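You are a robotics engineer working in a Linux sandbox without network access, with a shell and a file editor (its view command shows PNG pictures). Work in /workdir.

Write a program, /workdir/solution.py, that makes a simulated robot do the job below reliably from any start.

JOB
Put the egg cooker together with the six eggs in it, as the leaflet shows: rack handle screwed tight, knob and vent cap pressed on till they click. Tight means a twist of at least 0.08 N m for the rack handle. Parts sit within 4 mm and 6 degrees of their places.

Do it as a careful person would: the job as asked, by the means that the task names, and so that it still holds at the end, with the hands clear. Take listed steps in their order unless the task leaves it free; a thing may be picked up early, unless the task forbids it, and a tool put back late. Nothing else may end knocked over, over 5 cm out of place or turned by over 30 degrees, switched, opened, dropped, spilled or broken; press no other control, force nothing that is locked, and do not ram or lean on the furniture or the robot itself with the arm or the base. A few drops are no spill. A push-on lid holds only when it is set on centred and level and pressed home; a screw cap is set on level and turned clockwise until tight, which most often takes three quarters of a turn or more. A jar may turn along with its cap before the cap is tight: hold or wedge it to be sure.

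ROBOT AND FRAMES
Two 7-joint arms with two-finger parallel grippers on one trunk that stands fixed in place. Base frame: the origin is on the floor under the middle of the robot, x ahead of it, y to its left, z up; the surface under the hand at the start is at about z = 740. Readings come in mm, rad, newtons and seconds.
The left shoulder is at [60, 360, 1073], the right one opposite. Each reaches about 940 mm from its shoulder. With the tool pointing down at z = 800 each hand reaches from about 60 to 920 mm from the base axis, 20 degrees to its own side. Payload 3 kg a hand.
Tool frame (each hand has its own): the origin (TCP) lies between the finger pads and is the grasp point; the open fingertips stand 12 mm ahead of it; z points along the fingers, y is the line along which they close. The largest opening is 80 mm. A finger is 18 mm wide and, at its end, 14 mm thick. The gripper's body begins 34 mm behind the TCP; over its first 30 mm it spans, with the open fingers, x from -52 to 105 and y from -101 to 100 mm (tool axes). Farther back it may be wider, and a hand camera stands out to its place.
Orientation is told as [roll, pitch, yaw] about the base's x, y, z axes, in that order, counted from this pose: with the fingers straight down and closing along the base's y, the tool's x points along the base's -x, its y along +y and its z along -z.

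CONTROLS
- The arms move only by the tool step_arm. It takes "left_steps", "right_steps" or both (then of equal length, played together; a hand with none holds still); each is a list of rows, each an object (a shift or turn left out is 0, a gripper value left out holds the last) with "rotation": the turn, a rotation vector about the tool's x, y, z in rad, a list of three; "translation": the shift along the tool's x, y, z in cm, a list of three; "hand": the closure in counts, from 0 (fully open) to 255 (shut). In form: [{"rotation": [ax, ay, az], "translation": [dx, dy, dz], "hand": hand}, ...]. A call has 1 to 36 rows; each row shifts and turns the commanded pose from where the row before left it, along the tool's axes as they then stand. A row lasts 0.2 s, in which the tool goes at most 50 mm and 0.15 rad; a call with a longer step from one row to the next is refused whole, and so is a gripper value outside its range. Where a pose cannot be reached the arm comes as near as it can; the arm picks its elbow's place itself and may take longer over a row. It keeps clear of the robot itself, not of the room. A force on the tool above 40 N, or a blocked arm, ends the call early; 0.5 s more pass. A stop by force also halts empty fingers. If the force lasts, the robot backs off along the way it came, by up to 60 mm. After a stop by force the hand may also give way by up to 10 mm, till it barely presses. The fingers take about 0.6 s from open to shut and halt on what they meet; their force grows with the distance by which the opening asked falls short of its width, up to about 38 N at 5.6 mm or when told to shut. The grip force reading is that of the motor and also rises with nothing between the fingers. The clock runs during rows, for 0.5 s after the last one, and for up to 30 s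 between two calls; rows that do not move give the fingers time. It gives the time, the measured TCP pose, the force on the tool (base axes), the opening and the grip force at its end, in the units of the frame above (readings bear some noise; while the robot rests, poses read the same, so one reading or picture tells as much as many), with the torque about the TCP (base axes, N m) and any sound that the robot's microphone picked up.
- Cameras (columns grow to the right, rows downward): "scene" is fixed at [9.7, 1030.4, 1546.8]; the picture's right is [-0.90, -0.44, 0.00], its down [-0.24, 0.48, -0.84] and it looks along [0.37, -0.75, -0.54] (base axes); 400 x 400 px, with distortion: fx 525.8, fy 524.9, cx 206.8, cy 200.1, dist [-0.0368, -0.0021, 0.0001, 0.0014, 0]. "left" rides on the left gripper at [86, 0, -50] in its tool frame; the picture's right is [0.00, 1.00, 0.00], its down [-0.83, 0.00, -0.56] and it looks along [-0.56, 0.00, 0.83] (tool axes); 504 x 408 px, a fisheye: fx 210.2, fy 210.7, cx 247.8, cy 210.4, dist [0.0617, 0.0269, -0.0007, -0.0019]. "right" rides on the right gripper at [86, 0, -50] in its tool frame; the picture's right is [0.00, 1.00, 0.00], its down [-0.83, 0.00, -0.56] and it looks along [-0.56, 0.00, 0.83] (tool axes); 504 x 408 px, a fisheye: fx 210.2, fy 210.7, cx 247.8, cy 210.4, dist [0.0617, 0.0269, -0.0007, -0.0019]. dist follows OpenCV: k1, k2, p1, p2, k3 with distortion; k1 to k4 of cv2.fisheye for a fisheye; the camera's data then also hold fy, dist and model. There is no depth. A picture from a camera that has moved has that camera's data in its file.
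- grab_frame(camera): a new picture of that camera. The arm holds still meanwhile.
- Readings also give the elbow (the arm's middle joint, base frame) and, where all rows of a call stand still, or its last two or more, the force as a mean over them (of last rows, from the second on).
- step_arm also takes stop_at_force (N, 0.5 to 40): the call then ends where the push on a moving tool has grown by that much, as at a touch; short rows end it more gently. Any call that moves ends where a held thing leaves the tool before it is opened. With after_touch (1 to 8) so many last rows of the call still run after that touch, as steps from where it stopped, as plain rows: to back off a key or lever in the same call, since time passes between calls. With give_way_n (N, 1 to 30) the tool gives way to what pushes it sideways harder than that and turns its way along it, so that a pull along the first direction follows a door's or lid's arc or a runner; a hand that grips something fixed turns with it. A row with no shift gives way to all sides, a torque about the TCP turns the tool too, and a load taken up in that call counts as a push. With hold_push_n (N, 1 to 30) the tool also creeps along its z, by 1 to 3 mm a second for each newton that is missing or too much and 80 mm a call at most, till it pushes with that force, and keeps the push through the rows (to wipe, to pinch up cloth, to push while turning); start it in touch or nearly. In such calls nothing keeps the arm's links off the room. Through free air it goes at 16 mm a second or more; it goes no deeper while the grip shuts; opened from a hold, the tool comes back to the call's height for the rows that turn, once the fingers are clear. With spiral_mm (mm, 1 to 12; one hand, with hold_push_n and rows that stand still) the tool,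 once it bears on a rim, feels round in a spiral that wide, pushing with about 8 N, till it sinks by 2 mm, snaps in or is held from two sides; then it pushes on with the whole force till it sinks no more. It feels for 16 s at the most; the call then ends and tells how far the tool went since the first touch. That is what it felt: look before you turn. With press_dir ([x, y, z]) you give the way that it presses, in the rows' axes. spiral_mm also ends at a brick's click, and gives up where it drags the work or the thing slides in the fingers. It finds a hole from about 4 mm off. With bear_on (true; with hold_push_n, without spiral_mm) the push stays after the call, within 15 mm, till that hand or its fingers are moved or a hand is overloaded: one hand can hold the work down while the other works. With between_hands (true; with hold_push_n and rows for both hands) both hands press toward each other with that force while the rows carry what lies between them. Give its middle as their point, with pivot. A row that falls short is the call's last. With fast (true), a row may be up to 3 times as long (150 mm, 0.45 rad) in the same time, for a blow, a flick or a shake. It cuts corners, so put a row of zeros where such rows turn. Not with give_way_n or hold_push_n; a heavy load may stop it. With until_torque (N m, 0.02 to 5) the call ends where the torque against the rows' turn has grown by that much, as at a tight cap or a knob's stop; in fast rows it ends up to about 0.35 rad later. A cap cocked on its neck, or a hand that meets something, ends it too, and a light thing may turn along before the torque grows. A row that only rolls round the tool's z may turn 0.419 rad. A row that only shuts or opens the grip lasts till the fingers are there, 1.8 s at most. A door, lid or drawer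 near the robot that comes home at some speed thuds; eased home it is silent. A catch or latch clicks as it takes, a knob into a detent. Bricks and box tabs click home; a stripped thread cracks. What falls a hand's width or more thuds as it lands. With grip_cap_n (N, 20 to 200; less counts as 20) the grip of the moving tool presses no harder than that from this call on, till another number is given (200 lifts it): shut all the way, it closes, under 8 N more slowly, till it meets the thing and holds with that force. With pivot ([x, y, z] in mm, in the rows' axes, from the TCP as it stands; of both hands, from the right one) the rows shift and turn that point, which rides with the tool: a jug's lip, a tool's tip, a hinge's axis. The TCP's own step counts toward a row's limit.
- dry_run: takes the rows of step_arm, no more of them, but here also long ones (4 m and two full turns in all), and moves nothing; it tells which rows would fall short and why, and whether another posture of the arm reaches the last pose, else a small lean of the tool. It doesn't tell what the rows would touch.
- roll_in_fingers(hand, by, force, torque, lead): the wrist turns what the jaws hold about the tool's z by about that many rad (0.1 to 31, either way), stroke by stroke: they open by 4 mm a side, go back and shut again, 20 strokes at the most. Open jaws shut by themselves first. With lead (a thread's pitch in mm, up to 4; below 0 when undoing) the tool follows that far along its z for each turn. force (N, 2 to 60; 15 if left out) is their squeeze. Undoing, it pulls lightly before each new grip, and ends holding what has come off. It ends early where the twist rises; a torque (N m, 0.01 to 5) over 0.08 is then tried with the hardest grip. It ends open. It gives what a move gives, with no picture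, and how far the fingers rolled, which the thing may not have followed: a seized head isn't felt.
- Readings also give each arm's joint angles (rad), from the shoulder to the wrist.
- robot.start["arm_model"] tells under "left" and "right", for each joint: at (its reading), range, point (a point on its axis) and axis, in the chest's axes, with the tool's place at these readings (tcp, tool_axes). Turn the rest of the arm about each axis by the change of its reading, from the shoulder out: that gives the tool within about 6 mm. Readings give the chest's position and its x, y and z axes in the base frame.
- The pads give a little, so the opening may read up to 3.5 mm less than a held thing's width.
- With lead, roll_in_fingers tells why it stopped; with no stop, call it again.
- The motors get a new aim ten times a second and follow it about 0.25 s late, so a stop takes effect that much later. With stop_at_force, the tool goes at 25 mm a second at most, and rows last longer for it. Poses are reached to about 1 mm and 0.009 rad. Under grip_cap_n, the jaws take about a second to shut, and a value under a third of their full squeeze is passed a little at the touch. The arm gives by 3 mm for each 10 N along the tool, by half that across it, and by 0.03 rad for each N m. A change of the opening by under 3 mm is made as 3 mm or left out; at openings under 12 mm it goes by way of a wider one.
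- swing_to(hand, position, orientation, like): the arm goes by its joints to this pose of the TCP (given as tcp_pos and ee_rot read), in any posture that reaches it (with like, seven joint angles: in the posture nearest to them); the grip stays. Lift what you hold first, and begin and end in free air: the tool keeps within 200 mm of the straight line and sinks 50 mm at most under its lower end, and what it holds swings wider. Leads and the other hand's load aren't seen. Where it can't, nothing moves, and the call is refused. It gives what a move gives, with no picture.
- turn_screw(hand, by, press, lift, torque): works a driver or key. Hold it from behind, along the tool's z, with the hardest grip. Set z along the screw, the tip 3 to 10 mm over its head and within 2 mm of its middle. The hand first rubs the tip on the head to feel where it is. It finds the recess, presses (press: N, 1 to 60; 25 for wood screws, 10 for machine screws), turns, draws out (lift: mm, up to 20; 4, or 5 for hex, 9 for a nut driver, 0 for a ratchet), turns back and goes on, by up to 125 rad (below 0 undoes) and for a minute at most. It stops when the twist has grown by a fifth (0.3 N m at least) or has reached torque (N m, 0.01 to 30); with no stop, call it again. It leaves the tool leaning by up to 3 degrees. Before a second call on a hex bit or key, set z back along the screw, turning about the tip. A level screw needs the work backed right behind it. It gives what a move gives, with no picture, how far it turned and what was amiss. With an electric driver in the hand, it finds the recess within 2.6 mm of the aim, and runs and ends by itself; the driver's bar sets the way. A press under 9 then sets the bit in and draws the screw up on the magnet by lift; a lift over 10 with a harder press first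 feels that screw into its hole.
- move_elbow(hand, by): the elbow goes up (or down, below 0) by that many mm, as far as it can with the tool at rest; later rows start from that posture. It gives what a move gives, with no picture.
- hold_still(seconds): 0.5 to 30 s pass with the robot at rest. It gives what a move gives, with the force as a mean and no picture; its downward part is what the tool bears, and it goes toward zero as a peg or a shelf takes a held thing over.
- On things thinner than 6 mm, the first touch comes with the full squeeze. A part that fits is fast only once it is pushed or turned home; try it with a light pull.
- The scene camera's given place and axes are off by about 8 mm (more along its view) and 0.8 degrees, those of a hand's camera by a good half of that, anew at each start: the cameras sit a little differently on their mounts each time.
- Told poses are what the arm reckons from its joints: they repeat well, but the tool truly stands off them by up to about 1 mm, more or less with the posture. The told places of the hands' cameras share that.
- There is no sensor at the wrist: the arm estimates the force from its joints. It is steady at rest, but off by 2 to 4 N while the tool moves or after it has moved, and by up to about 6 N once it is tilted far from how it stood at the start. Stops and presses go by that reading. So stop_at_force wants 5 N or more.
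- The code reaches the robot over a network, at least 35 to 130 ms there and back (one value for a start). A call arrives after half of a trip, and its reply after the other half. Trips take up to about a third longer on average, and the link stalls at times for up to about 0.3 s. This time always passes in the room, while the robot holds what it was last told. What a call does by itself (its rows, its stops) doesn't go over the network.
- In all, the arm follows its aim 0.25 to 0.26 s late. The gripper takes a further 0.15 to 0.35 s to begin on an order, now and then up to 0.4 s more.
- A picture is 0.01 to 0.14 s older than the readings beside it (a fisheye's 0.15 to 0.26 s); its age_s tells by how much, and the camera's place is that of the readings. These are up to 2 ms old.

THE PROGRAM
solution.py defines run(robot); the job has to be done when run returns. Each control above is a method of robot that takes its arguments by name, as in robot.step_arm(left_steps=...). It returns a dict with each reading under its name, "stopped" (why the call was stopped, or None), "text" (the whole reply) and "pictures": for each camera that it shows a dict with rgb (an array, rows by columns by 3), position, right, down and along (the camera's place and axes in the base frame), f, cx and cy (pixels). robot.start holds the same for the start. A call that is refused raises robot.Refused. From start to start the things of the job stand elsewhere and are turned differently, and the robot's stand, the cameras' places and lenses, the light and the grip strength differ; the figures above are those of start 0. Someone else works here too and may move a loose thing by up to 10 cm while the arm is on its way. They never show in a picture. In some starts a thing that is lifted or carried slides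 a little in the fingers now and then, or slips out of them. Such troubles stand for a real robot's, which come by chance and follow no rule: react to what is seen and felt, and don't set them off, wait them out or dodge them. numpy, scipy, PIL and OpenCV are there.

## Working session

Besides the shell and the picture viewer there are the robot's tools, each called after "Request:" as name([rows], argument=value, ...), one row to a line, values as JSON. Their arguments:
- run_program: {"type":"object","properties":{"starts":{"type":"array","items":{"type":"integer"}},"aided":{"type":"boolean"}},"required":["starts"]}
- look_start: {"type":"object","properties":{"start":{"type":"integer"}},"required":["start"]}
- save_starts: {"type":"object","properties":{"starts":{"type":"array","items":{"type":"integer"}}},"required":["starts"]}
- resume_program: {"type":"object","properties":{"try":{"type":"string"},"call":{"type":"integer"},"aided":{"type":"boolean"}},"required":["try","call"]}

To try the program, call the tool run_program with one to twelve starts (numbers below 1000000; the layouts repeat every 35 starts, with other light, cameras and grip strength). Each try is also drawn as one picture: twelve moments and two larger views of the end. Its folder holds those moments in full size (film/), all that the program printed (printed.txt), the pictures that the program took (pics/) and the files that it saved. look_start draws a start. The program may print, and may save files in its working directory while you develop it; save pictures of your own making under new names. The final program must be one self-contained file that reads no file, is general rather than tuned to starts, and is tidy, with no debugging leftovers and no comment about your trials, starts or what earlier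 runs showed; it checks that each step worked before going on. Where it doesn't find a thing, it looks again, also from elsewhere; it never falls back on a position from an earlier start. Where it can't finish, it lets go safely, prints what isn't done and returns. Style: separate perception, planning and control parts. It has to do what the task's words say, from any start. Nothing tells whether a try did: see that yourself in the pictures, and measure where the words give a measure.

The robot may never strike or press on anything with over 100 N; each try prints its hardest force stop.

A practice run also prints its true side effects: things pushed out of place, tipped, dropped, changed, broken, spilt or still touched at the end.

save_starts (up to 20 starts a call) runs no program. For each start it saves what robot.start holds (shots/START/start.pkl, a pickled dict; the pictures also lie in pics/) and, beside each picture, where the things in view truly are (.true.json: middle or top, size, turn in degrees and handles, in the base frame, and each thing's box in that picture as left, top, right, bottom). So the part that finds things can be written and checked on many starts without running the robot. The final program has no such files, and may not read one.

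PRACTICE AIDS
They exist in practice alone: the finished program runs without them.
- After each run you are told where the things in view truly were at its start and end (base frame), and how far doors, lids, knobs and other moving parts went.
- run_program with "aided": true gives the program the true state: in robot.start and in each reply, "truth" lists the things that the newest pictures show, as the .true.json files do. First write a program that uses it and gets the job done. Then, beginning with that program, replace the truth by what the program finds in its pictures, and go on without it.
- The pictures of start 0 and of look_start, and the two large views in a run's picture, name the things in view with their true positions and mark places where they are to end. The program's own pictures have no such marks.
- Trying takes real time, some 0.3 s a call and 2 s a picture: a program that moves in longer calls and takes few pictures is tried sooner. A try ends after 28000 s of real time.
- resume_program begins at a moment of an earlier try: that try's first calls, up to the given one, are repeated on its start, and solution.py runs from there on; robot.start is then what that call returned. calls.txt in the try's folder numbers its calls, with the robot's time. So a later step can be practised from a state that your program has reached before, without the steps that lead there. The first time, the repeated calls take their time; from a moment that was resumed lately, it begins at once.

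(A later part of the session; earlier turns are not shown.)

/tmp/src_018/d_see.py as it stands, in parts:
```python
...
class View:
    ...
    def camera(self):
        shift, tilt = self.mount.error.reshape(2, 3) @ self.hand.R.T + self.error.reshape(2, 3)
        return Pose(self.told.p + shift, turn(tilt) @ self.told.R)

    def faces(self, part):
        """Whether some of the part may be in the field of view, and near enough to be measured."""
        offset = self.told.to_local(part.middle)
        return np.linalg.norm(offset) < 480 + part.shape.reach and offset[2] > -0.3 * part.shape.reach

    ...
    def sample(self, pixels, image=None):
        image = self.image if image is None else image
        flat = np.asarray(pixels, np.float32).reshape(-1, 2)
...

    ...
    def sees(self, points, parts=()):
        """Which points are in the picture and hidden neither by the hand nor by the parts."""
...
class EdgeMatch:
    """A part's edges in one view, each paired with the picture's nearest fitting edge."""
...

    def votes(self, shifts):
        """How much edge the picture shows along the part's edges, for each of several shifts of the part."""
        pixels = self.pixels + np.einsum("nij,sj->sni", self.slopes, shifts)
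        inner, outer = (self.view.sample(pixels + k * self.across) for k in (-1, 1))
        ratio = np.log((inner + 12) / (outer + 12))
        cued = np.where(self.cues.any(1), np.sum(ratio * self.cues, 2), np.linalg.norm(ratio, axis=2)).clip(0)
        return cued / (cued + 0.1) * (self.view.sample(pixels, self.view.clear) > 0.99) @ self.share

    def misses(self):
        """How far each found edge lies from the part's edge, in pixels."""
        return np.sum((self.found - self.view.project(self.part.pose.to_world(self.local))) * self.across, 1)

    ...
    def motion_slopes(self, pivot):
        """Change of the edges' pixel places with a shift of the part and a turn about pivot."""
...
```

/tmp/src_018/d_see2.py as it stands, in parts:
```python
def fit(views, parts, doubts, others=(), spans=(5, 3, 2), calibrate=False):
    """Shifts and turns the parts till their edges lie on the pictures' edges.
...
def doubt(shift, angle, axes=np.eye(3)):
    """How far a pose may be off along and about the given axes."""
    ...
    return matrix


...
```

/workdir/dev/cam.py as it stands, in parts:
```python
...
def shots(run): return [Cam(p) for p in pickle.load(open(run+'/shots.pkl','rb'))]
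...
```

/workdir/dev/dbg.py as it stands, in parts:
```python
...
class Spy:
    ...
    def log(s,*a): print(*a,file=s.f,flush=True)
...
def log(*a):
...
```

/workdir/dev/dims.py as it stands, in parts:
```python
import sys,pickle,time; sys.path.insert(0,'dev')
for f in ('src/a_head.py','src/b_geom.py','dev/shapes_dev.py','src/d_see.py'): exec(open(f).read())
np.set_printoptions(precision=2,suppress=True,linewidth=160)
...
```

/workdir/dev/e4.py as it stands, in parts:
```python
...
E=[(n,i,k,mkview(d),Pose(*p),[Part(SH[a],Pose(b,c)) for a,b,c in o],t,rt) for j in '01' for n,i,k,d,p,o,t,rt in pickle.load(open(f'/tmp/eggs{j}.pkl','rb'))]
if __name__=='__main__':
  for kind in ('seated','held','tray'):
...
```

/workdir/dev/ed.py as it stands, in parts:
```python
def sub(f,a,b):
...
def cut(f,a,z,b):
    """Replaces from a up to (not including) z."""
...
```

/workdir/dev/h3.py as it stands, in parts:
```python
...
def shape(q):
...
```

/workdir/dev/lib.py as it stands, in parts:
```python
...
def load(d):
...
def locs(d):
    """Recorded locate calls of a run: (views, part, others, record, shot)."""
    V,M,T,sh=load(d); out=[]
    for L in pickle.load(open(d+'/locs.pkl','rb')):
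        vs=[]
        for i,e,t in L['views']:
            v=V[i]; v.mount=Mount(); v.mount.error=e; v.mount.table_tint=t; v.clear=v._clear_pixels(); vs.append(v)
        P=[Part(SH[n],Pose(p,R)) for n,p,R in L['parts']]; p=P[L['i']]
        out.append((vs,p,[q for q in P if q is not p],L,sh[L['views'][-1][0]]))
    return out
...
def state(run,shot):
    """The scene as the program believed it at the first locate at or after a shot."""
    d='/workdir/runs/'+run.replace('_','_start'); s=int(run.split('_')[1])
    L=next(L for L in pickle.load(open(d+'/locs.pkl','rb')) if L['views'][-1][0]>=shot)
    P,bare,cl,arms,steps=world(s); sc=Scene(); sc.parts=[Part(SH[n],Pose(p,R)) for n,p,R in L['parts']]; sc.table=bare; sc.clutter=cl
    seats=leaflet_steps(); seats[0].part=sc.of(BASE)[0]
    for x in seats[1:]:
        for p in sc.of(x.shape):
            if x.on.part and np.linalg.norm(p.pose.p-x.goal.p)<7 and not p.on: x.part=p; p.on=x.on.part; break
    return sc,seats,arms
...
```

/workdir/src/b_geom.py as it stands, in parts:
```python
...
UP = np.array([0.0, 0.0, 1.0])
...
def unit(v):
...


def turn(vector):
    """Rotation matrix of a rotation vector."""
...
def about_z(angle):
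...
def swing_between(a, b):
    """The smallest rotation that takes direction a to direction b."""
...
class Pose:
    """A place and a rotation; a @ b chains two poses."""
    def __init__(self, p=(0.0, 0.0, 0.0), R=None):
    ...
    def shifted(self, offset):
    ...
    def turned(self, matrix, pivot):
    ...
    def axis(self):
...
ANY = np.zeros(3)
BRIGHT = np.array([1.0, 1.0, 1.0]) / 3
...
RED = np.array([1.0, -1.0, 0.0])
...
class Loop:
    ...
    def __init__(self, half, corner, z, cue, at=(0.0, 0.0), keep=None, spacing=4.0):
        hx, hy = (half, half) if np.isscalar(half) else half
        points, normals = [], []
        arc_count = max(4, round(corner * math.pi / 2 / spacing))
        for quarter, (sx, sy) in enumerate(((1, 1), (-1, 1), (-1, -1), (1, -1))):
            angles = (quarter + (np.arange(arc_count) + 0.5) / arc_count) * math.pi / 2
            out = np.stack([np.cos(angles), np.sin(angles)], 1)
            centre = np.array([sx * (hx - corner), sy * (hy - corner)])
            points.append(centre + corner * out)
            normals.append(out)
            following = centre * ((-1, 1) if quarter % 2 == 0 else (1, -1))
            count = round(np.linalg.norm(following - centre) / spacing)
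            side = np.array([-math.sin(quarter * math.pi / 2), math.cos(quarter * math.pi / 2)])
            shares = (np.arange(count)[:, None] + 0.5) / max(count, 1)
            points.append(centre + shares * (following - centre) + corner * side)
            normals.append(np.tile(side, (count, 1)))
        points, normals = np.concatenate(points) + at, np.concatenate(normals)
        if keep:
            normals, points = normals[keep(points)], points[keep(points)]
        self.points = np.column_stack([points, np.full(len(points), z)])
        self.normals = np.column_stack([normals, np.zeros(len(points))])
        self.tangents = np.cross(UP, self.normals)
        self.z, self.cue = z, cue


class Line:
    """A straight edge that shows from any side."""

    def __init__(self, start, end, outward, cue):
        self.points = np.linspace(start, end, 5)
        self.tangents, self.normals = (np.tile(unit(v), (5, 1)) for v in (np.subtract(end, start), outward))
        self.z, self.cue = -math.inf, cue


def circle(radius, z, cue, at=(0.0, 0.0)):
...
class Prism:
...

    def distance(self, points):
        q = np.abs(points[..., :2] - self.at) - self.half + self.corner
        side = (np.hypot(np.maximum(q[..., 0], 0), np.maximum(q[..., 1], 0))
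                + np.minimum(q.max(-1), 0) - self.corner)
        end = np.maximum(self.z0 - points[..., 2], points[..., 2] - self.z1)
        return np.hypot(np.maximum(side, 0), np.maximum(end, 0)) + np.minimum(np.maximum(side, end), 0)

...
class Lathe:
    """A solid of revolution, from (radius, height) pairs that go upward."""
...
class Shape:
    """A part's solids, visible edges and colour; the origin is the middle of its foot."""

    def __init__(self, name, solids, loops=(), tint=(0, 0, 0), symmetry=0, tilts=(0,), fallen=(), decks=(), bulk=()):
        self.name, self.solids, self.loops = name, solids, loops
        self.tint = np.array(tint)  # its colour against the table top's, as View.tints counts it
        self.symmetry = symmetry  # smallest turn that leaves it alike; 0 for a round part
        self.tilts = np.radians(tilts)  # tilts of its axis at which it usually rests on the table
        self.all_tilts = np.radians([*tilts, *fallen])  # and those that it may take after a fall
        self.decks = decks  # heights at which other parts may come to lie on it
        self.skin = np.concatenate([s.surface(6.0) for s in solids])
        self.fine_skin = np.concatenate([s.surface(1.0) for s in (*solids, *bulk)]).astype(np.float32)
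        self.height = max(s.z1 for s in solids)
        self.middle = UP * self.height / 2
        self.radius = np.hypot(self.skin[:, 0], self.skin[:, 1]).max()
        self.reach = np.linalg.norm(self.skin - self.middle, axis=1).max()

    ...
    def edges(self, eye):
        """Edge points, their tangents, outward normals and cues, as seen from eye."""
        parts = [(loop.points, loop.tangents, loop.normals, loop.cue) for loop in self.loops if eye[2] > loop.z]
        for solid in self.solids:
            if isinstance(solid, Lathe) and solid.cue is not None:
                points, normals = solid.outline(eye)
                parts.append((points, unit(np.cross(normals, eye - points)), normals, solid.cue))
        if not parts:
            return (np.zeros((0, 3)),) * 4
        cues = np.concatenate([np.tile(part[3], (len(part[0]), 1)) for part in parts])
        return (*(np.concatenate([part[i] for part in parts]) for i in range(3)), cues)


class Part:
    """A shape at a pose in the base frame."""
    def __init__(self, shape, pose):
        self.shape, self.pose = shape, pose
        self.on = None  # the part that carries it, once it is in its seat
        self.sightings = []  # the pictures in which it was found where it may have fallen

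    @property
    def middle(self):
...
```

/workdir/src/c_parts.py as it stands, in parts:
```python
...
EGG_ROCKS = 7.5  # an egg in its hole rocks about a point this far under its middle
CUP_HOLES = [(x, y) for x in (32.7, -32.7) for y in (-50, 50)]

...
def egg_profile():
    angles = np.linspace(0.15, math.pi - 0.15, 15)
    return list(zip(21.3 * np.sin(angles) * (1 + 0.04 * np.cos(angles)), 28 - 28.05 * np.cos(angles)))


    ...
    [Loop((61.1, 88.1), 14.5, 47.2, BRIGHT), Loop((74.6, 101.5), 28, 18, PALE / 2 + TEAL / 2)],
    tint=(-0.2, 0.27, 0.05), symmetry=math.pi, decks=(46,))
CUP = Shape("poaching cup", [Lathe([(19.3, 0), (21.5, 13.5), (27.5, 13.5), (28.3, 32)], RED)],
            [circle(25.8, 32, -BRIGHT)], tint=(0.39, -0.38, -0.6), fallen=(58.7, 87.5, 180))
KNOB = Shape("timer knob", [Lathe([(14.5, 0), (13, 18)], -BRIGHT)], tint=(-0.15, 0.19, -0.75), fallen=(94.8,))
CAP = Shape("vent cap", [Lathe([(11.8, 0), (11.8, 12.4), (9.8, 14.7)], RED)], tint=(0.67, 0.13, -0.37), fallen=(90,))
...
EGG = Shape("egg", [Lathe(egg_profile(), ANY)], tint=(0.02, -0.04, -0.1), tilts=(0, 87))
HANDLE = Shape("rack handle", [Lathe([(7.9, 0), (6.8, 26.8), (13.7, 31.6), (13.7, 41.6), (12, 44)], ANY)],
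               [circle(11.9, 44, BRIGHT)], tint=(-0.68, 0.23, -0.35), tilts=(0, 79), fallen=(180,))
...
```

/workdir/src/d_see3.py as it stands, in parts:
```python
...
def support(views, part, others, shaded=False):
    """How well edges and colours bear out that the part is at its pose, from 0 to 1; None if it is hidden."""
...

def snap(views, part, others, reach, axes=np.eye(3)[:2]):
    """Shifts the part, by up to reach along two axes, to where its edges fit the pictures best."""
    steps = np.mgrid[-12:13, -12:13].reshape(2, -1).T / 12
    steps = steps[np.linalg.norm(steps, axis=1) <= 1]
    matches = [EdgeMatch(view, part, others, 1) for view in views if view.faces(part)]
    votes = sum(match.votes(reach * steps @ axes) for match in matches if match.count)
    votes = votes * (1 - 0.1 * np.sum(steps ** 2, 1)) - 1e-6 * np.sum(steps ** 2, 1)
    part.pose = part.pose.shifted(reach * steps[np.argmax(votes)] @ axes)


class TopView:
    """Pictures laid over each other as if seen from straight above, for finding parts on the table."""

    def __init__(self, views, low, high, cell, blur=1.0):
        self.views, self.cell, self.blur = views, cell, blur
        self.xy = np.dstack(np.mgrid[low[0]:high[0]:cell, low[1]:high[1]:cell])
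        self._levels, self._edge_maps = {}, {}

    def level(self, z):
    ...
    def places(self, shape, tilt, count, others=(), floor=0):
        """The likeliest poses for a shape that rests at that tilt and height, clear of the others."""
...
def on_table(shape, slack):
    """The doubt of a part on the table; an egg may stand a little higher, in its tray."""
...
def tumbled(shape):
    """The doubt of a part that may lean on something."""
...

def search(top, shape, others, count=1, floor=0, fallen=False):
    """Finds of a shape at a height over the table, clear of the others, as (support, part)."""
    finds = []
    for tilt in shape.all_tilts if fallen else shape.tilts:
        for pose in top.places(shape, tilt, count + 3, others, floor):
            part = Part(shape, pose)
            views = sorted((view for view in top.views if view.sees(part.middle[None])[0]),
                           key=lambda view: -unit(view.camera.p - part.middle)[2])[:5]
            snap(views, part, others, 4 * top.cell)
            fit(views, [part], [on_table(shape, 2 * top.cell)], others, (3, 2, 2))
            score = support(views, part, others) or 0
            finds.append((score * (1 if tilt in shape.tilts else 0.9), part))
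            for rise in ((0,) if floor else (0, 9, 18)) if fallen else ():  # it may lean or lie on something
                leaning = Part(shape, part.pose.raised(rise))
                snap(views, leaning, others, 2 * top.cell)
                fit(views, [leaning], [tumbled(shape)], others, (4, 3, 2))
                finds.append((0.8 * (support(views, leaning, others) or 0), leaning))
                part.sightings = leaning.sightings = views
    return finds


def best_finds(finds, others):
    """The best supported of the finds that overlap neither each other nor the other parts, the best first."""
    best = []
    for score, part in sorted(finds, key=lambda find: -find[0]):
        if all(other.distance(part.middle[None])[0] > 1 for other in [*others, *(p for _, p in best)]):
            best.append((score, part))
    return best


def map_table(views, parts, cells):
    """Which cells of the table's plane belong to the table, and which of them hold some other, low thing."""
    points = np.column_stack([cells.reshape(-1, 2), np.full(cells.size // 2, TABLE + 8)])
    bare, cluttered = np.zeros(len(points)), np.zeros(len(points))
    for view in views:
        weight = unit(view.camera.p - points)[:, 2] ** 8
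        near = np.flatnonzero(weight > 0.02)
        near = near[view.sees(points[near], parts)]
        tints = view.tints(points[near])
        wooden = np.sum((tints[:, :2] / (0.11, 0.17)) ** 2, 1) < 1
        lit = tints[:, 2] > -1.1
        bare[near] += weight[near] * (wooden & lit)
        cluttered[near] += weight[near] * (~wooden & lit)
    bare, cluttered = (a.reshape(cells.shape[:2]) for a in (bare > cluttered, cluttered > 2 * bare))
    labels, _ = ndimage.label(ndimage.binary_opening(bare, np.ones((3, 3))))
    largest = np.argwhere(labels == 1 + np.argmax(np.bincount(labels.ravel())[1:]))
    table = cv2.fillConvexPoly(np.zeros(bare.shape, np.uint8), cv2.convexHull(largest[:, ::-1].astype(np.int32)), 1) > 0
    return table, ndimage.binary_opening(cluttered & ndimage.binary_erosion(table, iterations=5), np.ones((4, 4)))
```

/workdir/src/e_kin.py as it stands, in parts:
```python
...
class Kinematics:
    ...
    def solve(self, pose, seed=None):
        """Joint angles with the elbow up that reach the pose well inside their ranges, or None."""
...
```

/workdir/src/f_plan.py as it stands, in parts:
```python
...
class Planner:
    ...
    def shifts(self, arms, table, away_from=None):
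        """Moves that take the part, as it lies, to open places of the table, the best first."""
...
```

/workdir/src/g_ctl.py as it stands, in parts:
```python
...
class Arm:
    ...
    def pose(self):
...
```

```bash
cd /workdir; cat dev/lg.sh dev/tr.py dev/crop.py dev/see.py dev/seat.py dev/ed.py; cat src/e_kin.py | head -120
```

```text
#!/bin/bash
# lg.sh run from,to 'locates to keep'
sed -n "$2p" /workdir/runs/${1/_/_start}/log.txt | sed 's/np.float64//g; s/array//g; s/; the commanded.*//; s/\[(.stops so far.*//; s/  */ /g' | grep "^>\|shot" | awk -v k="${3:-zzz}" '/^> locate/ && $0 !~ k {next} /injected|slipped out/{next} /shot/{printf "[%s]",$3; next}{print substr($0,2,140)}'
import pickle,sys,numpy as np
# tr.py run name [from to]: the truth of a kind of thing wherever it changed
r,name=sys.argv[1:3]; S=pickle.load(open('/workdir/runs/'+r.replace('_','_start')+'/shots.pkl','rb')); seen=[]
for i,s in enumerate(S):
    for t in s.get('truth') or []:
        k=(*t['centre'],t['tilt'])
        if name in t['name'] and not any(np.abs(np.subtract(k,o)).max()<=2 for o in seen):
            seen.append(k)
            if len(sys.argv)<4 or int(sys.argv[3])<=i<=int(sys.argv[4]): print(i,t['centre'],'tilt',t['tilt'],'yaw',t['yaw'],end=' | ')
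print()
exec(open('/workdir/dev/lib.py').read())
# crop.py half k cols run:shot:x,y,z|h ...
half,k,cols=map(int,sys.argv[1:4]); ims=[]; cache={}
for a in sys.argv[4:]:
    r,s,c=a.split(':'); d='/workdir/runs/'+r.replace('_','_start')
    if d not in cache: cache[d]=pickle.load(open(d+'/shots.pkl','rb'))
    p=cache[d][int(s)]; v=View(p,Pose(p['tcp'],Rotation.from_euler('xyz',p['ee']).as_matrix()@FINGERS_DOWN),p['width'],Mount())
    c=v.hand.to_world([0,0,10]) if c=='h' else np.array(eval(c),float)
    im=draw(v,[],half=half,k=k,centre=c); cv2.putText(im,a,(3,14),0,.45,(255,255,0),1); ims.append(im)
sheet(ims,cols)
exec(open('/workdir/dev/lib.py').read())
# see.py half k cols run:shot[:nth] ...
half,k,cols=map(int,sys.argv[1:4]); ims=[]; cache={}
for a in sys.argv[4:]:
    r,s,*n=a.split(':'); d='/workdir/runs/'+r.replace('_','_start')
    if d not in cache: cache[d]=locs(d)
    vs,p,o,L,sh=[c for c in cache[d] if c[3]['views'][-1][0]==int(s)][int(n[0]) if n else 0]
    im=draw(vs[-1],[p],o,half=half,k=k); cv2.putText(im,a,(3,14),0,.5,(255,255,0),1); ims.append(im)
sheet(ims,cols)
import pickle,glob,re,sys,numpy as np
# last known truth (tilt, z) of every thing from the hand pictures
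for d in sorted(glob.glob(sys.argv[1])):
    S=pickle.load(open(d+'/shots.pkl','rb')); last={}
    for i,s in enumerate(S):
        for t in s.get('truth') or []:
            if t['centre'][2]>795 or 'knob' in t['name'] or 'beaker' in t['name']:
                c=np.array(t['centre']); k=next((k for k in last if k[0]==t['name'] and np.linalg.norm(np.array(last[k]['centre'])[:2]-c[:2])<12),(t['name'],i,len(last)))
                last[k]=dict(t,i=i)
    base=[t for s in S for t in s.get('truth') or [] if 'rack' in t['name'] and 'handle' not in t['name']][-1]['centre']
    o={}
    for t in last.values():
        if np.linalg.norm(np.array(t['centre'])[:2]-base[:2])<135 and t['centre'][2]<960 and not ('fresh' in t['name'] and t['centre'][2]>820): o.setdefault(t['name'].split()[-1],[]).append('%s'%t['tilt']+('@%.0f'%t['centre'][2] if 'handle' in t['name'] else ''))
    print(d[5:],' '.join(k+':'+','.join(v) for k,v in o.items()))
def sub(f,a,b):
    f='/workdir/src/'+f; s=open(f).read(); assert s.count(a)==1,(f,a[:80],s.count(a)); open(f,'w').write(s.replace(a,b))
def cut(f,a,z,b):
    """Replaces from a up to (not including) z."""
    f='/workdir/src/'+f; s=open(f).read(); assert s.count(a)==1,(f,a[:80],s.count(a)); i=s.index(a); j=s.index(z,i+1) if z else len(s); open(f,'w').write(s[:i]+b+s[j:])

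# =============================================================================
# Planning
# =============================================================================

FINGERS_DOWN = np.diag([-1.0, 1.0, -1.0])
WRIST = 207.0  # how far the wrist's middle lies behind the tool's centre


def hand_turn(yaw, pitch=0.0):
    """Tool axes for fingers that point down, lean by pitch about their closing line, and are turned by yaw."""
    return about_z(yaw) @ turn([0, pitch, 0]) @ FINGERS_DOWN


class Kinematics:
    """One arm's joints, from the model that the robot tells."""

    def __init__(self, side, start):
        model = start["arm_model"][side]
        chest = Pose(start["chest position"], np.array(start["chest axes"]).T)
        self.sign = 1 if side == "left" else -1
        self.zero = np.array(model["at"])
        self.low, self.high = np.array(model["range"]).T
        self.points = chest.to_world(model["point"])
        self.axes = unit(np.array(model["axis"]) @ chest.R.T)
        self.tool = chest @ Pose(model["tcp"], np.array(model["tool_axes"]).T)
        self.shoulder = self.points[0]

    def forward(self, joints):
        """The tool's pose and each joint's point and axis."""
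        chain, points, axes = Pose(), [], []
        for point, axis, angle in zip(self.points, self.axes, joints - self.zero):
            points.append(chain.to_world(point))
            axes.append(chain.R @ axis)
            rotation = turn(axis * angle)
            chain = chain @ Pose(point - rotation @ point, rotation)
        return chain @ self.tool, np.array(points), np.array(axes)

    def bearing(self, point):
        return math.atan2(point[1] - self.shoulder[1], point[0] - self.shoulder[0])

    def middle_yaw(self, point):
        """The tool's yaw at the point with the wrist in the middle of its range."""
        return self.bearing(point) - self.sign * math.pi / 4

    def split(self, pose):
        """The tool's lean as a rotation vector, and its yaw as the wrist has to count it."""
        lean, middle = swing_between(-UP, pose.axis), self.middle_yaw(pose.p)
        return turn_vector(lean), middle + wrap(Pose(R=lean.T @ pose.R @ FINGERS_DOWN).yaw - middle)

    def _change(self, start, end):
        """Lean and yaw at the start and their changes up to the end; a small turn is made the short way round."""
        (lean0, yaw0), (lean1, yaw1) = self.split(start), self.split(end)
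        small = start.angle_to(end) < 0.5 and np.linalg.norm(end.p - start.p) < 80
        return lean0, yaw0, lean1 - lean0, wrap(yaw1 - yaw0) if small else yaw1 - yaw0

    def between(self, start, end, shares, arc=False):
        """Poses on the way from start to end, straight or in an arc round the shoulder, as the wrist can turn."""
        lean, yaw, leaning, turning = self._change(start, end)
        places = [start.p + s * (end.p - start.p) for s in shares]
        if arc:
            sweep = self.bearing(end.p) - self.bearing(start.p)
            first, last = start.p - self.shoulder, about_z(-sweep) @ (end.p - self.shoulder)
            places = [self.shoulder + about_z(s * sweep) @ (first + s * (last - first)) for s in shares]
        return [Pose(place, turn(lean + s * leaning) @ hand_turn(yaw + s * turning)) for place, s in zip(places, shares)]

    def steps_between(self, start, end, stride, arc=False):
        """How many steps the way takes, each at most stride mm long and turning the tool by at most 0.135 rad."""
        _, _, leaning, turning = self._change(start, end)
        way = [pose.p for pose in self.between(start, end, np.linspace(0, 1, 9), arc)]
        length = 8 * np.linalg.norm(np.diff(way, axis=0), axis=1).max()
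        return math.ceil(max(length / stride, math.hypot(np.linalg.norm(leaning), turning) / 0.135, 1))

    def reach(self, pose):
        """Joint angles for a pose that the arm can come to from fingers down by leaning the hand, or None."""
        lean, yaw = self.split(pose)
        if abs(yaw - self.middle_yaw(pose.p)) > 2.75:
            return None
        count = 1 + int(np.linalg.norm(lean) / 0.45) if np.linalg.norm(lean) > 0.9 else 1
        joints = None
        for step in self.between(Pose(pose.p, hand_turn(yaw)), pose, np.arange(1, count + 1) / count):
            before, joints = joints, self.solve(step, joints)
            if joints is None or before is not None and np.abs(joints - before).max() > 0.8:
                return None
        return joints

    def solve(self, pose, seed=None):
        """Joint angles with the elbow up that reach the pose well inside their ranges, or None."""
        wrist = pose.p - WRIST * pose.axis
        if np.linalg.norm(wrist - self.shoulder) > 810 or np.linalg.norm(wrist - self.shoulder * (1, -1, 1)) < 300:
            return None
        if seed is None:
            bearing = self.bearing(wrist)
            seed = [-self.sign * bearing, 0.3, 0, 2.0, 0, 0.85, self.sign * (self.split(pose)[1] - bearing)]
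        joints = np.array(seed, float)
        for _ in range(30):
            tool, points, axes = self.forward(joints)
            error = np.concatenate([(pose.p - tool.p) / 300, cv2.Rodrigues(pose.R @ tool.R.T)[0].ravel(),
                                    [-0.3 * joints[2]]])
            if np.linalg.norm(error[:6]) < 2e-3 and abs(joints[2]) < 0.05:
                inside = np.minimum(joints - self.low, self.high - joints)
                return joints if inside.min() > 0.1 and inside[6] > 0.25 and joints[3] > 0.56 else None
            slopes = np.vstack([np.cross(axes, tool.p - points).T / 300, axes.T, 0.3 * np.eye(7)[2]])
            step = np.linalg.solve(slopes.T @ slopes + 1e-3 * np.eye(7), slopes.T @ error)
            joints += step * min(1, 0.5 / np.abs(step).max())
        return None

    def balls(self, joints):
        """Centres and radii of balls that enclose the wrist and the forearm."""
        tool, points, axes = self.forward(joints)
        elbow, wrist = points[3], points[4]
        centres = [tool.p - 150 * tool.axis, tool.p - WRIST * tool.axis, tool.p - 250 * tool.axis,
                   wrist - 45 * axes[5], wrist + 45 * axes[5]]
        centres += [wrist + s * (elbow - wrist) for s in (0.2, 0.4, 0.6, 0.8, 1.0)]
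        return np.array(centres), np.array([58, 58, 55, 68, 68, 85, 80, 80, 80, 85])
```

```bash
cd /workdir; cat dev/x_drop.py; python3 - <<'E'
import pickle
S=pickle.load(open('runs/019_start21/shots.pkl','rb'))
for i in (57,60,71):
    for t in S[i]['truth']:
        if t['tilt']>20: print(i,t)
S=pickle.load(open('runs/019_start3/shots.pkl','rb'))
for t in S[22]['truth']:
    if t['tilt']>20: print(t)
print({t['name'] for s in S for t in s['truth']})
E
ls runs | tail -30 | tr '\n' ' '
```

```text
def run(robot):
    job = Job(robot); job.survey(); sc = job.scene
    hs = [22, 28, 33, 37, 41, 45]
    for h in hs:
        arms = {a: 0 for a in job.arms}
        move = next((m for e in sc.of(EGG) for m in Planner(e, sc.others(e), sc.clutter).shifts(arms, sc.table)), None)
        if move is None: break
        try:
            job.use(move.arm); job.take(move.part, move.pick)
            job.carry(move.place.hand.raised(h))
            fall = move.part.floor - TABLE
            job.arm.set_opening(70); r = job.arm.play([{}] * 5); 
            print('fall %.0f' % fall, [l.split('[(')[-1].strip() for l in open('log.txt').readlines()[-2:] if 'heard' in l])
            job.load = None; sc.parts.remove(move.part)
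            sc.parts.append(Part(CUP, move.place.part_pose))
        except Trouble as t:
            print('trouble', t); job.load = None
57 {'name': 'fresh egg', 'centre': [334.0, 286.0, 761.0], 'size': [43.0, 43.0, 56.0], 'yaw': -28.0, 'tilt': 97, 'foot_top_z': [728.0, 794.0]}
60 {'name': 'fresh egg', 'centre': [335.0, 286.0, 760.0], 'size': [43.0, 43.0, 56.0], 'yaw': -28.0, 'tilt': 97, 'foot_top_z': [727.0, 794.0]}
71 {'name': 'fresh egg', 'centre': [335.0, 286.0, 760.0], 'size': [43.0, 43.0, 56.0], 'yaw': -28.0, 'tilt': 97, 'foot_top_z': [727.0, 794.0]}
{'name': 'water beaker', 'centre': [493.0, -97.0, 773.0], 'size': [34.0, 32.0, 66.0], 'yaw': 17.0, 'tilt': 42, 'foot_top_z': [733.0, 813.0]}
{'name': 'rack handle', 'centre': [501.0, -156.0, 752.0], 'size': [28.0, 28.0, 44.0], 'yaw': -83.0, 'tilt': 79, 'foot_top_z': [728.0, 776.0]}
{'fresh egg', 'egg cooker base', 'upper tier', 'cooker lid', 'poaching cup', 'egg rack', 'rack handle', 'water beaker'}
014_start23 014_start3 014_start4 014_start7 014_start8 015_start0 015_start1 015_start2 016_start16 016_start18 016_start21 016_start22 016_start23 016_start4 016_start7 016_start8 017_start12 017_start4 018_start12 018_start4 019_start0 019_start1 019_start16 019_start2 019_start21 019_start22 019_start23 019_start3 019_start5 019_start6 
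```

```bash
cd /workdir; cp -r src /tmp/src_019; cat > dev/p1.py <<'E'
exec(open('/workdir/dev/lib.py').read())
def flipped(egg): return Part(EGG, egg.pose @ Pose(2*EGG.middle, turn([math.pi,0,0])))
def point1(view, egg, others):
    m=EdgeMatch(view,egg,others,2.5)
    if m.count<20: return 0,0
    radial=(m.local*(1,1,0))@egg.pose.R.T
    up=(m.local[:,2]-28)/28
    flip=np.sum(m.slope*radial,1)*0.08*up
    A=np.column_stack([flip,m.motion_slopes(egg.middle)@doubt(2,0.1),np.full(m.count,0.5)])
    y=m.misses(); x=np.zeros(8); base=m.share*np.clip((m.strength-0.03)/0.12,0,1)
    for tol in (2,1,0.6,0.6):
        w=base/(1+((y-A@x)/tol)**2)**2/0.4**2
        N=A.T@(A*w[:,None])+np.diag([0.01]+[1]*7)
        x=np.linalg.solve(N,A.T@(w*y))
    return 1-2*x[0],1/np.linalg.inv(N)[0,0]
def point(views,egg,others):
    out=[]
    for v in views:
        a=point1(v,egg,others); f=flipped(egg); fit([v],[f],[doubt(2,0.02)],others,(3,2)); b=point1(v,f,others)
        out.append(((a[0]-b[0])/2,(a[1]+b[1])/2))
    return np.array(out)
if __name__=='__main__':
  for r in sys.argv[1:]:
    d='/workdir/runs/'+r.replace('_','_start'); seen=set(); R=[]
    for vs,p,o,L,sh in locs(d):
        if p.shape is not EGG or len(vs)>1 or L['views'][0][0] in seen: continue
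        seen.add(L['views'][0][0]); fit(vs,[p],[doubt(3,0.1)],o,(4,3,2))
        ray=unit(vs[0].camera.p-p.middle); ang=np.degrees(np.arccos(abs(ray@p.pose.axis)))
        e=point(vs,p,o)[0]
        if p.pose.tilt>1: print(r,'shot',L['views'][0][0],'lying',p.middle.round(),p.pose.axis,'ang',round(ang),'dist',round(np.linalg.norm(vs[0].camera.p-p.middle)),e)
        else: R.append((round(ang),round(e[0],1),round(e[1])))
    print(r,[tuple(map(float,x)) for x in R])
E
OMP_NUM_THREADS=1 python3 dev/p1.py 019_21 019_1 019_23 019_6 016_23 014_23
```

```text
Traceback (most recent call last):
  File "/workdir/dev/p1.py", line 25, in <module>
    for vs,p,o,L,sh in locs(d):
                       ~~~~^^^
  File "<string>", line 61, in locs
IndexError: list index out of range
```

```bash
cd /workdir; sed -n 61p dev/lib.py; python3 - <<'E'
import pickle
for r in ('019_start21','019_start1'):
    S=pickle.load(open(f'runs/{r}/shots.pkl','rb')); L=pickle.load(open(f'runs/{r}/locs.pkl','rb'))
    print(len(S),len(L),[ (i,l['i']) for i,l in enumerate(L) if not l['views']])
E
```

```text
        out.append((vs,p,[q for q in P if q is not p],L,sh[L['views'][-1][0]]))
105 130 [(70, 0), (71, 1), (72, 0)]
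86 109 []
```

```bash
cd /workdir; sed -i "s/    for L in pickle.load(open(d+'\/locs.pkl','rb')):/    for L in (L for L in pickle.load(open(d+'\/locs.pkl','rb')) if L['views']):/; s/if L\['views'\]\[-1\]\[0\]>=shot)/if L['views'] and L['views'][-1][0]>=shot)/" dev/lib.py; OMP_NUM_THREADS=1 python3 dev/p1.py 019_21 019_1 019_23 019_6 016_23 014_23
```

```text
019_21 shot 52 lying [ 275. -241.  758.] [0.27 0.93 0.25] ang 74 dist 151 [ 1.77 59.06]
019_21 shot 53 lying [ 268. -242.  760.] [0.53 0.83 0.18] ang 45 dist 307 [2.85 1.87]
019_21 shot 54 lying [ 274. -240.  759.] [0.26 0.91 0.32] ang 76 dist 140 [ 1.92 64.52]
019_21 shot 56 lying [338. 285. 762.] [0.47 0.88 0.08] ang 86 dist 134 [-1.85 12.97]
019_21 shot 57 lying [334. 284. 761.] [ 0.56  0.81 -0.17] ang 46 dist 110 [ 1.28 42.16]
019_21 shot 60 lying [332. 285. 761.] [-0.56 -0.75  0.35] ang 48 dist 119 [ 0.64 31.46]
019_21 shot 71 lying [333. 284. 761.] [-0.56 -0.8   0.2 ] ang 38 dist 122 [-1.65 14.62]
019_21 [(35.0, 0.9, 11.0), (32.0, 0.8, 4.0), (19.0, 0.9, 4.0), (26.0, 0.0, 2.0), (37.0, -1.3, 8.0), (33.0, -0.0, 3.0), (47.0, -0.2, 24.0), (44.0, 2.5, 20.0), (41.0, 1.6, 18.0), (38.0, 1.2, 11.0), (47.0, -2.0, 26.0), (42.0, 1.8, 16.0), (41.0, -0.5, 12.0), (32.0, 0.1, 11.0), (12.0, 0.2, 7.0)]
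019_1 shot 47 lying [ 320. -118.  771.] [-0.87  0.48 -0.09] ang 79 dist 146 [ 1.27 53.89]
019_1 [(37.0, 2.7, 2.0), (18.0, 0.1, 5.0), (33.0, -0.3, 3.0), (27.0, 0.5, 5.0), (24.0, 1.0, 4.0), (35.0, -0.4, 15.0), (35.0, 1.0, 4.0), (48.0, 0.8, 27.0), (40.0, 2.0, 20.0), (48.0, -0.7, 28.0), (40.0, 2.2, 2.0), (80.0, 0.8, 75.0), (51.0, 0.7, 32.0), (38.0, 2.0, 18.0), (50.0, 1.5, 27.0), (41.0, 1.5, 22.0)]
019_23 [(33.0, 1.4, 7.0), (28.0, 1.1, 3.0), (33.0, 1.4, 10.0), (35.0, -0.9, 4.0), (47.0, -0.0, 28.0), (41.0, 1.9, 18.0), (47.0, -0.2, 22.0), (16.0, -0.3, 0.0), (46.0, -0.1, 16.0), (37.0, 1.8, 12.0), (40.0, 1.7, 14.0), (42.0, 1.5, 15.0), (56.0, -0.2, 40.0), (37.0, 1.4, 12.0), (46.0, 0.1, 25.0), (37.0, 1.0, 12.0)]
019_6 shot 66 lying [ 516. -109.  759.] [0.36 0.93 0.  ] ang 74 dist 275 [0.29 8.97]
019_6 [(38.0, 1.0, 2.0), (26.0, -0.4, 5.0), (32.0, -0.0, 3.0), (34.0, 0.4, 14.0), (37.0, 1.7, 6.0), (56.0, 1.2, 64.0), (57.0, 1.5, 40.0), (45.0, 0.7, 30.0), (32.0, 3.2, 8.0), (27.0, 1.9, 5.0), (12.0, 0.4, 4.0), (52.0, 2.4, 3.0)]
016_23 shot 52 lying [ 537. -203.  763.] [0.26 0.96 0.05] ang 86 dist 151 [3.52 9.88]
016_23 shot 55 lying [ 533. -194.  769.] [0.07 1.   0.03] ang 84 dist 150 [ 0.   26.68]
016_23 shot 68 lying [ 531. -208.  769.] [-0.81 -0.57  0.11] ang 32 dist 134 [-0.07  2.75]
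016_23 shot 86 lying [ 526. -211.  777.] [0.57 0.79 0.25] ang 85 dist 145 [ 1.24 56.36]
016_23 [(32.0, 1.1, 7.0), (30.0, 1.5, 4.0), (59.0, 0.9, 47.0), (57.0, 1.2, 32.0), (47.0, -0.3, 27.0), (41.0, 1.9, 17.0), (47.0, -0.5, 28.0), (38.0, 1.7, 16.0), (47.0, -0.3, 22.0), (41.0, 1.7, 17.0), (46.0, -0.3, 27.0), (68.0, 1.4, 36.0)]
014_23 [(27.0, 0.5, 5.0), (36.0, 1.3, 10.0), (23.0, 0.3, 4.0), (57.0, 0.9, 54.0), (77.0, 1.5, 93.0), (58.0, 0.8, 31.0), (47.0, 0.2, 31.0), (26.0, 1.0, 5.0), (54.0, -0.5, 12.0), (27.0, 1.3, 5.0), (53.0, 0.2, 31.0), (68.0, 0.9, 35.0), (50.0, 2.1, 20.0), (46.0, -0.4, 17.0), (60.0, 0.9, 35.0), (42.0, 2.7, 15.0), (47.0, 0.0, 28.0), (61.0, 1.7, 22.0), (37.0, 1.7, 13.0)]
```

```bash
cd /workdir; grep -h RECONSIDERED runs/01[469]_*/log.txt | awk '$0 !~ /zzz/' | cut -c1-90 | sed 's/> *RECONSIDERED//' | tr '\n' '|' | cut -c1-2500; echo; python3 - <<'E'
import glob,re,collections,numpy as np
D=collections.defaultdict(list)
for f in glob.glob('runs/016_*/log.txt')+glob.glob('runs/019_*/log.txt'):
    L=[l for l in open(f) if l.startswith('>')]
    for a,b in zip(L,L[1:]):
        m=re.match(r'> +locate (.*?) ([\d.]+) \[',a)
        if m: D[m[1],'seated' if b.startswith('> SEATED') else 'other'].append(float(m[2]))
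for k in sorted(D): print(k,len(D[k]),np.percentile(D[k],[0,2,5,10,25,50]).round(2))
E
```

```text
 timer knob 0 0.52 0.52 [-0.3  0.3 -0.2] 0| timer knob 0 0.49 0.49 [-0.2 -1.2 -0.4] 0| timer knob 0 0.57 0.57 [ 0.3 -0.9 -0.2] 0| water beaker 0 0.58 0.58 [0.4 0.4 0.1] 0| egg 0 0.64 0.64 [0.2 0.5 0.1] 0| egg 0 0.8 0.8 [ 0.1  0.  -0.1] 101| upper tier 0 0.66 0.66 [-0.4  0.1 -0.1] 0| poaching cup 0 0.66 0.66 [-0.4  0.4 -0. ] 0| poaching cup 0 0.37 0.37 [-0.   0.3  1.3] 0| lid 0 0.44 0.44 [-0.2 -0.1 -0.2] 7| vent cap 0 0.77 0.77 [-0.1  0.9 -0.7] 0| egg 0 0.58 0.58 [ 5.4 -1.9 -0.4] 87| egg 0 0.56 0.56 [ 5.4 -2.6 -0.7] 78| egg 0.06 0.78 0.7 [-0.7 -1.1 -2.5] 6| egg 0.06 0.71 0.59 [-0.8 -0.8 -2. ] 17| egg 0 0.75 0.75 [-0.8 -1.7 -0.2] 0| water beaker 0 0.25 0.25 [-1.2 -0.8  0.1] 86| water beaker 0 0.25 0.25 [0.3 0.  0.2] 0| water beaker 0 0.26 0.26 [-0.1 -0.2 -0.5] 0| timer knob 0 0.85 0.85 [-0.2  0.1 -0.3] 0| rack 0 0.54 0.54 [-0.6 -0.1  1.5] 20| rack 0 0.37 0.37 [-0.1  0.2  0.2] 20| rack 0 0.37 0.37 [-0.9 -0.3  0.2] 20| rack 0 0.37 0.37 [-1.8  0.5  0.1] 20| rack 0 0.37 0.37 [-0.9 -0.4  0.1] 20| rack 0 0.37 0.37 [-0.8 -0.5  0.2] 20| rack 0 0.37 0.37 [-1.5  0.   0. ] 20| rack 0 0.37 0.37 [-1.  -0.2  0. ] 20| egg 0.06 0.66 0.56 [-0.2  0.3  2. ] 13|

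('base', 'other') 233 [0.   0.   0.52 0.54 0.62 0.67]
('egg', 'other') 376 [0.09 0.42 0.48 0.58 0.69 0.76]
('egg', 'seated') 86 [0.63 0.67 0.71 0.74 0.8  0.85]
('lid', 'other') 92 [0.08 0.37 0.38 0.41 0.45 0.49]
('lid', 'seated') 12 [0.44 0.44 0.45 0.45 0.51 0.55]
('poaching cup', 'other') 287 [0.05 0.46 0.49 0.51 0.56 0.61]
('poaching cup', 'seated') 48 [0.19 0.56 0.61 0.64 0.67 0.72]
('rack', 'other') 518 [0.   0.26 0.31 0.37 0.48 0.55]
('rack', 'seated') 16 [0.6  0.6  0.6  0.6  0.62 0.64]
('rack handle', 'other') 88 [0.36 0.49 0.52 0.55 0.57 0.61]
('rack handle', 'seated') 15 [0.58 0.58 0.59 0.6  0.62 0.72]
('timer knob', 'other') 40 [0.13 0.14 0.3  0.46 0.57 0.77]
('timer knob', 'seated') 15 [0.81 0.82 0.82 0.83 0.84 0.85]
('upper tier', 'other') 141 [0.   0.   0.18 0.41 0.58 0.65]
('upper tier', 'seated') 12 [0.66 0.66 0.66 0.66 0.68 0.7 ]
('vent cap', 'other') 59 [0.35 0.58 0.6  0.69 0.74 0.83]
('vent cap', 'seated') 12 [0.77 0.79 0.82 0.86 0.87 0.88]
('water beaker', 'other') 83 [0.17 0.19 0.26 0.48 0.55 0.6 ]
('water beaker', 'seated') 16 [0.43 0.44 0.44 0.46 0.48 0.52]
```

```bash
cd /workdir; cat > /tmp/e1.py <<'E'
exec(open('/workdir/dev/ed.py').read())
# geometry: edges on an underside
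sub('b_geom.py','''        self.z, self.cue = z, cue


class Line''','''        self.z, self.cue = z, cue

    def shows_to(self, eye):
        """An edge at the part's foot shows from below, any other from above."""
        return eye[2] > self.z if self.z else eye[2] < 0


class Line''')
sub('b_geom.py','''        self.z, self.cue = -math.inf, cue
''','''        self.cue = cue

    def shows_to(self, eye):
        return True
''')
sub('b_geom.py','for loop in self.loops if eye[2] > loop.z]','for loop in self.loops if loop.shows_to(eye)]')
sub('b_geom.py','''    def __init__(self, name, solids, loops=(), tint=(0, 0, 0), symmetry=0, tilts=(0,), fallen=(), decks=(), bulk=()):
''','''    def __init__(self, name, solids, loops=(), tint=(0, 0, 0), plain=0.5, symmetry=0, tilts=(0,), fallen=(),
                 decks=(), bulk=()):
''')
sub('b_geom.py','''        self.symmetry = symmetry ''','''        self.plain = plain  # the support, in close pictures, from which its pose is beyond doubt
        self.symmetry = symmetry ''')
sub('b_geom.py','''        self.sightings = []  # the pictures in which it was found where it may have fallen
''','''        self.strayed = False  # it was lost, and hasn't been taken since it was found again
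''')
sub('b_geom.py','''    def distance(self, points):
        """Distance of points from the part;''','''    def upended(self):
        """The same part, end for end."""
        return Part(self.shape, self.pose @ Pose(2 * self.shape.middle, turn([math.pi, 0, 0])))

    def overlaps(self, others):
        return any(other.distance(self.middle[None])[0] < 1 for other in others)

    def distance(self, points):
        """Distance of points from the part;''')
sub('c_parts.py','''tint=(-0.2, 0.27, 0.05), symmetry''','''tint=(-0.2, 0.27, 0.05), plain=0.4, symmetry''')
cut('c_parts.py','KNOB = Shape','HANDLE = Shape','''KNOB = Shape("timer knob", [Lathe([(14.5, 0), (13, 18)], -BRIGHT)], [circle(3, 0, -BRIGHT)],
             tint=(-0.15, 0.19, -0.75), plain=0.55, fallen=(94.8, 180))
CAP = Shape("vent cap", [Lathe([(11.8, 0), (11.8, 12.4), (9.8, 14.7)], RED)], [circle(5.8, 0, -BRIGHT)],
            tint=(0.67, 0.13, -0.37), plain=0.6, fallen=(90, 180))
BEAKER = Shape("water beaker", [Lathe([(12.6, 0), (17, 66)], ANY)],
               [circle(14.6, 66, -BRIGHT), circle(17.2, 66, BRIGHT)],
               tint=(-0.08, 0.14, -0.3), plain=0.45, fallen=(86.2, 180))
EGG = Shape("egg", [Lathe(egg_profile(), ANY)], tint=(0.02, -0.04, -0.1), plain=0.62, tilts=(0, 87))
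''')
sub('c_parts.py','(1 + 0.04 * np.cos(angles))','(1 + EGG_TAPER * np.cos(angles))')
sub('c_parts.py','CUP_HOLES =','EGG_TAPER = 0.04  # by which share an egg is wider toward its foot, and narrower toward its tip\nCUP_HOLES =')

cut('d_see.py','    def votes(self','    def misses','''    def votes(self, shifts, width=1):
        """How much edge the picture shows within width pixels of the part's edges, for each of several shifts."""
        pixels = self.pixels + np.einsum("nij,sj->sni", self.slopes, shifts)
        inner, outer = (self.view.sample(pixels + k * self.across) for k in (-width, width))
        ratio = np.log((inner + 12) / (outer + 12))
        cued = np.where(self.cues.any(1), np.sum(ratio * self.cues, 2), np.linalg.norm(ratio, axis=2)).clip(0)
        return cued / (cued + 0.1) * (self.view.sample(pixels, self.view.clear) > 0.99) @ self.share

''')
cut('d_see3.py','def snap(','class TopView','''def pointedness(views, egg, others):
    """How clearly the outline of a lying egg tapers the way that its axis points; below 0 for the other way."""
    total = 0
    for match in (EdgeMatch(view, egg, others, 2.5) for view in views):
        if match.count > 20:
            outward = np.sum(match.slope * ((match.local * (1, 1, 0)) @ egg.pose.R.T), 1)
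            upending = 2 * EGG_TAPER * outward * (match.local[:, 2] / EGG.middle[2] - 1)
            slopes = np.column_stack([upending, match.motion_slopes(egg.middle) @ doubt(2, 0.1),
                                      np.full(match.count, 0.5)])
            misses, change = match.misses(), np.zeros(8)
            for tolerance in (2, 1, 0.6, 0.6):
                weights = match.weights(math.inf) / (0.4 * (1 + ((misses - slopes @ change) / tolerance) ** 2)) ** 2
                normal = slopes.T @ (slopes * weights[:, None]) + np.diag([0.01] + [1] * 7)
                change = np.linalg.solve(normal, slopes.T @ (weights * misses))
            total += np.clip(1 - 2 * change[0], -2, 2) / np.linalg.inv(normal)[0, 0] ** 2
    return total


def snap(views, part, others, reach, axes=np.eye(3)[:2], fineness=12, width=1):
    """Shifts the part, by up to reach along the axes, to where its edges fit best; tells how well they do."""
    steps = np.indices((2 * fineness + 1,) * len(axes)).reshape(len(axes), -1).T / fineness - 1
    steps = steps[np.linalg.norm(steps, axis=1) <= 1]
    matches = [match for match in (EdgeMatch(view, part, others, 1) for view in views if view.faces(part))
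               if match.count]
    votes = sum(match.votes(reach * steps @ axes, width) for match in matches)
    votes = votes * (1 - 0.1 * np.sum(steps ** 2, 1)) - 1e-6 * np.sum(steps ** 2, 1)
    part.pose = part.pose.shifted(reach * steps[np.argmax(votes)] @ axes)
    return votes.max() / (sum(match.share.sum() for match in matches) + 10)


''')
cut('d_see3.py','def search(','def map_table','''def search(top, shape, others, count=1, floor=0, fallen=False):
    """Finds of a shape at a height over the table, clear of the others, as (support, part)."""
    finds = []
    leaning = () if shape.symmetry or shape is EGG else (0.7, 2.3)
    for tilt in (*shape.all_tilts, *leaning) if fallen else shape.tilts:
        for pose in top.places(shape, tilt, count + 3, others, floor):
            part = Part(shape, pose)
            views = sorted((view for view in top.views if view.sees(part.middle[None])[0]),
                           key=lambda view: -unit(view.camera.p - part.middle)[2])[:5]
            if fallen:
                snap(views, part, others, 14, np.eye(3), 6)
                fit(views, [part], [tumbled(shape)], others, (4, 3, 2))
            else:
                snap(views, part, others, 4 * top.cell)
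                fit(views, [part], [on_table(shape, 2 * top.cell)], others, (3, 2, 2))
            finds.append((support(views, part, others) or 0, part))
    return finds


def best_finds(finds, others):
    """The best supported of the finds that overlap neither each other nor the other parts, the best first."""
    best = []
    for score, part in sorted(finds, key=lambda find: -find[0]):
        if not part.overlaps([*others, *(other for _, other in best)]):
            best.append((score, part))
    return best


def attitudes(part):
    """The part, turned about its middle in all the ways in which it may have come to lie."""
    tilts = np.radians((0, 12, 26) if part.shape.symmetry else np.arange(0, 91 if part.shape is EGG else 181, 22.5))
    level = part.pose.turned(swing_between(part.pose.axis, UP), part.middle)
    return [Part(part.shape, level.turned(turn(tilt * about_z(yaw)[:, 0]), part.middle)) for tilt in tilts
            for yaw in np.linspace(0, 2 * math.pi, 1 + round(15 * math.sin(tilt) ** 0.7), endpoint=False)]


def identify(views, guess, others):
    """The best supported way in which a part may lie near a guess, as (support, part)."""
    starts = attitudes(guess)
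    votes = [snap(views, part, others, 18, np.eye(3), 6, 2.5) for part in starts]
    finds = []
    for part in [Part(guess.shape, guess.pose)] + [starts[index] for index in np.argsort(votes)[-10:]]:
        fit(views, [part], [tumbled(part.shape)], others, (7, 5, 3, 2))
        finds.append((0 if part.overlaps(others) else support(views, part, others, shaded=True) or 0, part))
    score, part = max(finds, key=lambda find: find[0])
    if part.shape is EGG and 0.6 < part.pose.tilt:
        ends = [part, part.upended()]
        for egg in ends:
            fit(views, [egg], [doubt(2, 0.05)], others, (3, 2))
        part = max(ends, key=lambda egg: pointedness(views, egg, others))
        log('  ENDS', [round(pointedness(views, egg, others)) for egg in ends], part.pose.axis.round(2))  #DEV
    return score, part


''')
E
python3 /tmp/e1.py; grep -n "sightings\|reconsider\|\.z\b" src/*.py
```

```text
src/b_geom.py:123:        self.z, self.cue = z, cue
src/b_geom.py:127:        return eye[2] > self.z if self.z else eye[2] < 0
src/d_see4.py:103:    def reconsider(self, view, part):
src/d_see4.py:105:        shape, views = part.shape, [view, *part.sightings]
src/d_see4.py:106:        tilts = [tilt for tilt in (shape.all_tilts if part.sightings else shape.tilts) if abs(tilt - part.pose.tilt) > 0.5]
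src/d_see4.py:111:        if part.sightings:
src/d_see4.py:114:        if part.sightings or handicap and score > 0.55:
src/h_job.py:187:            self.scene.reconsider(views[0], part)
src/h_job.py:205:        self.load, part.sightings = Load(part, pick, arm.pose, arm.opening), []
src/h_job.py:408:                if part.sightings:
```

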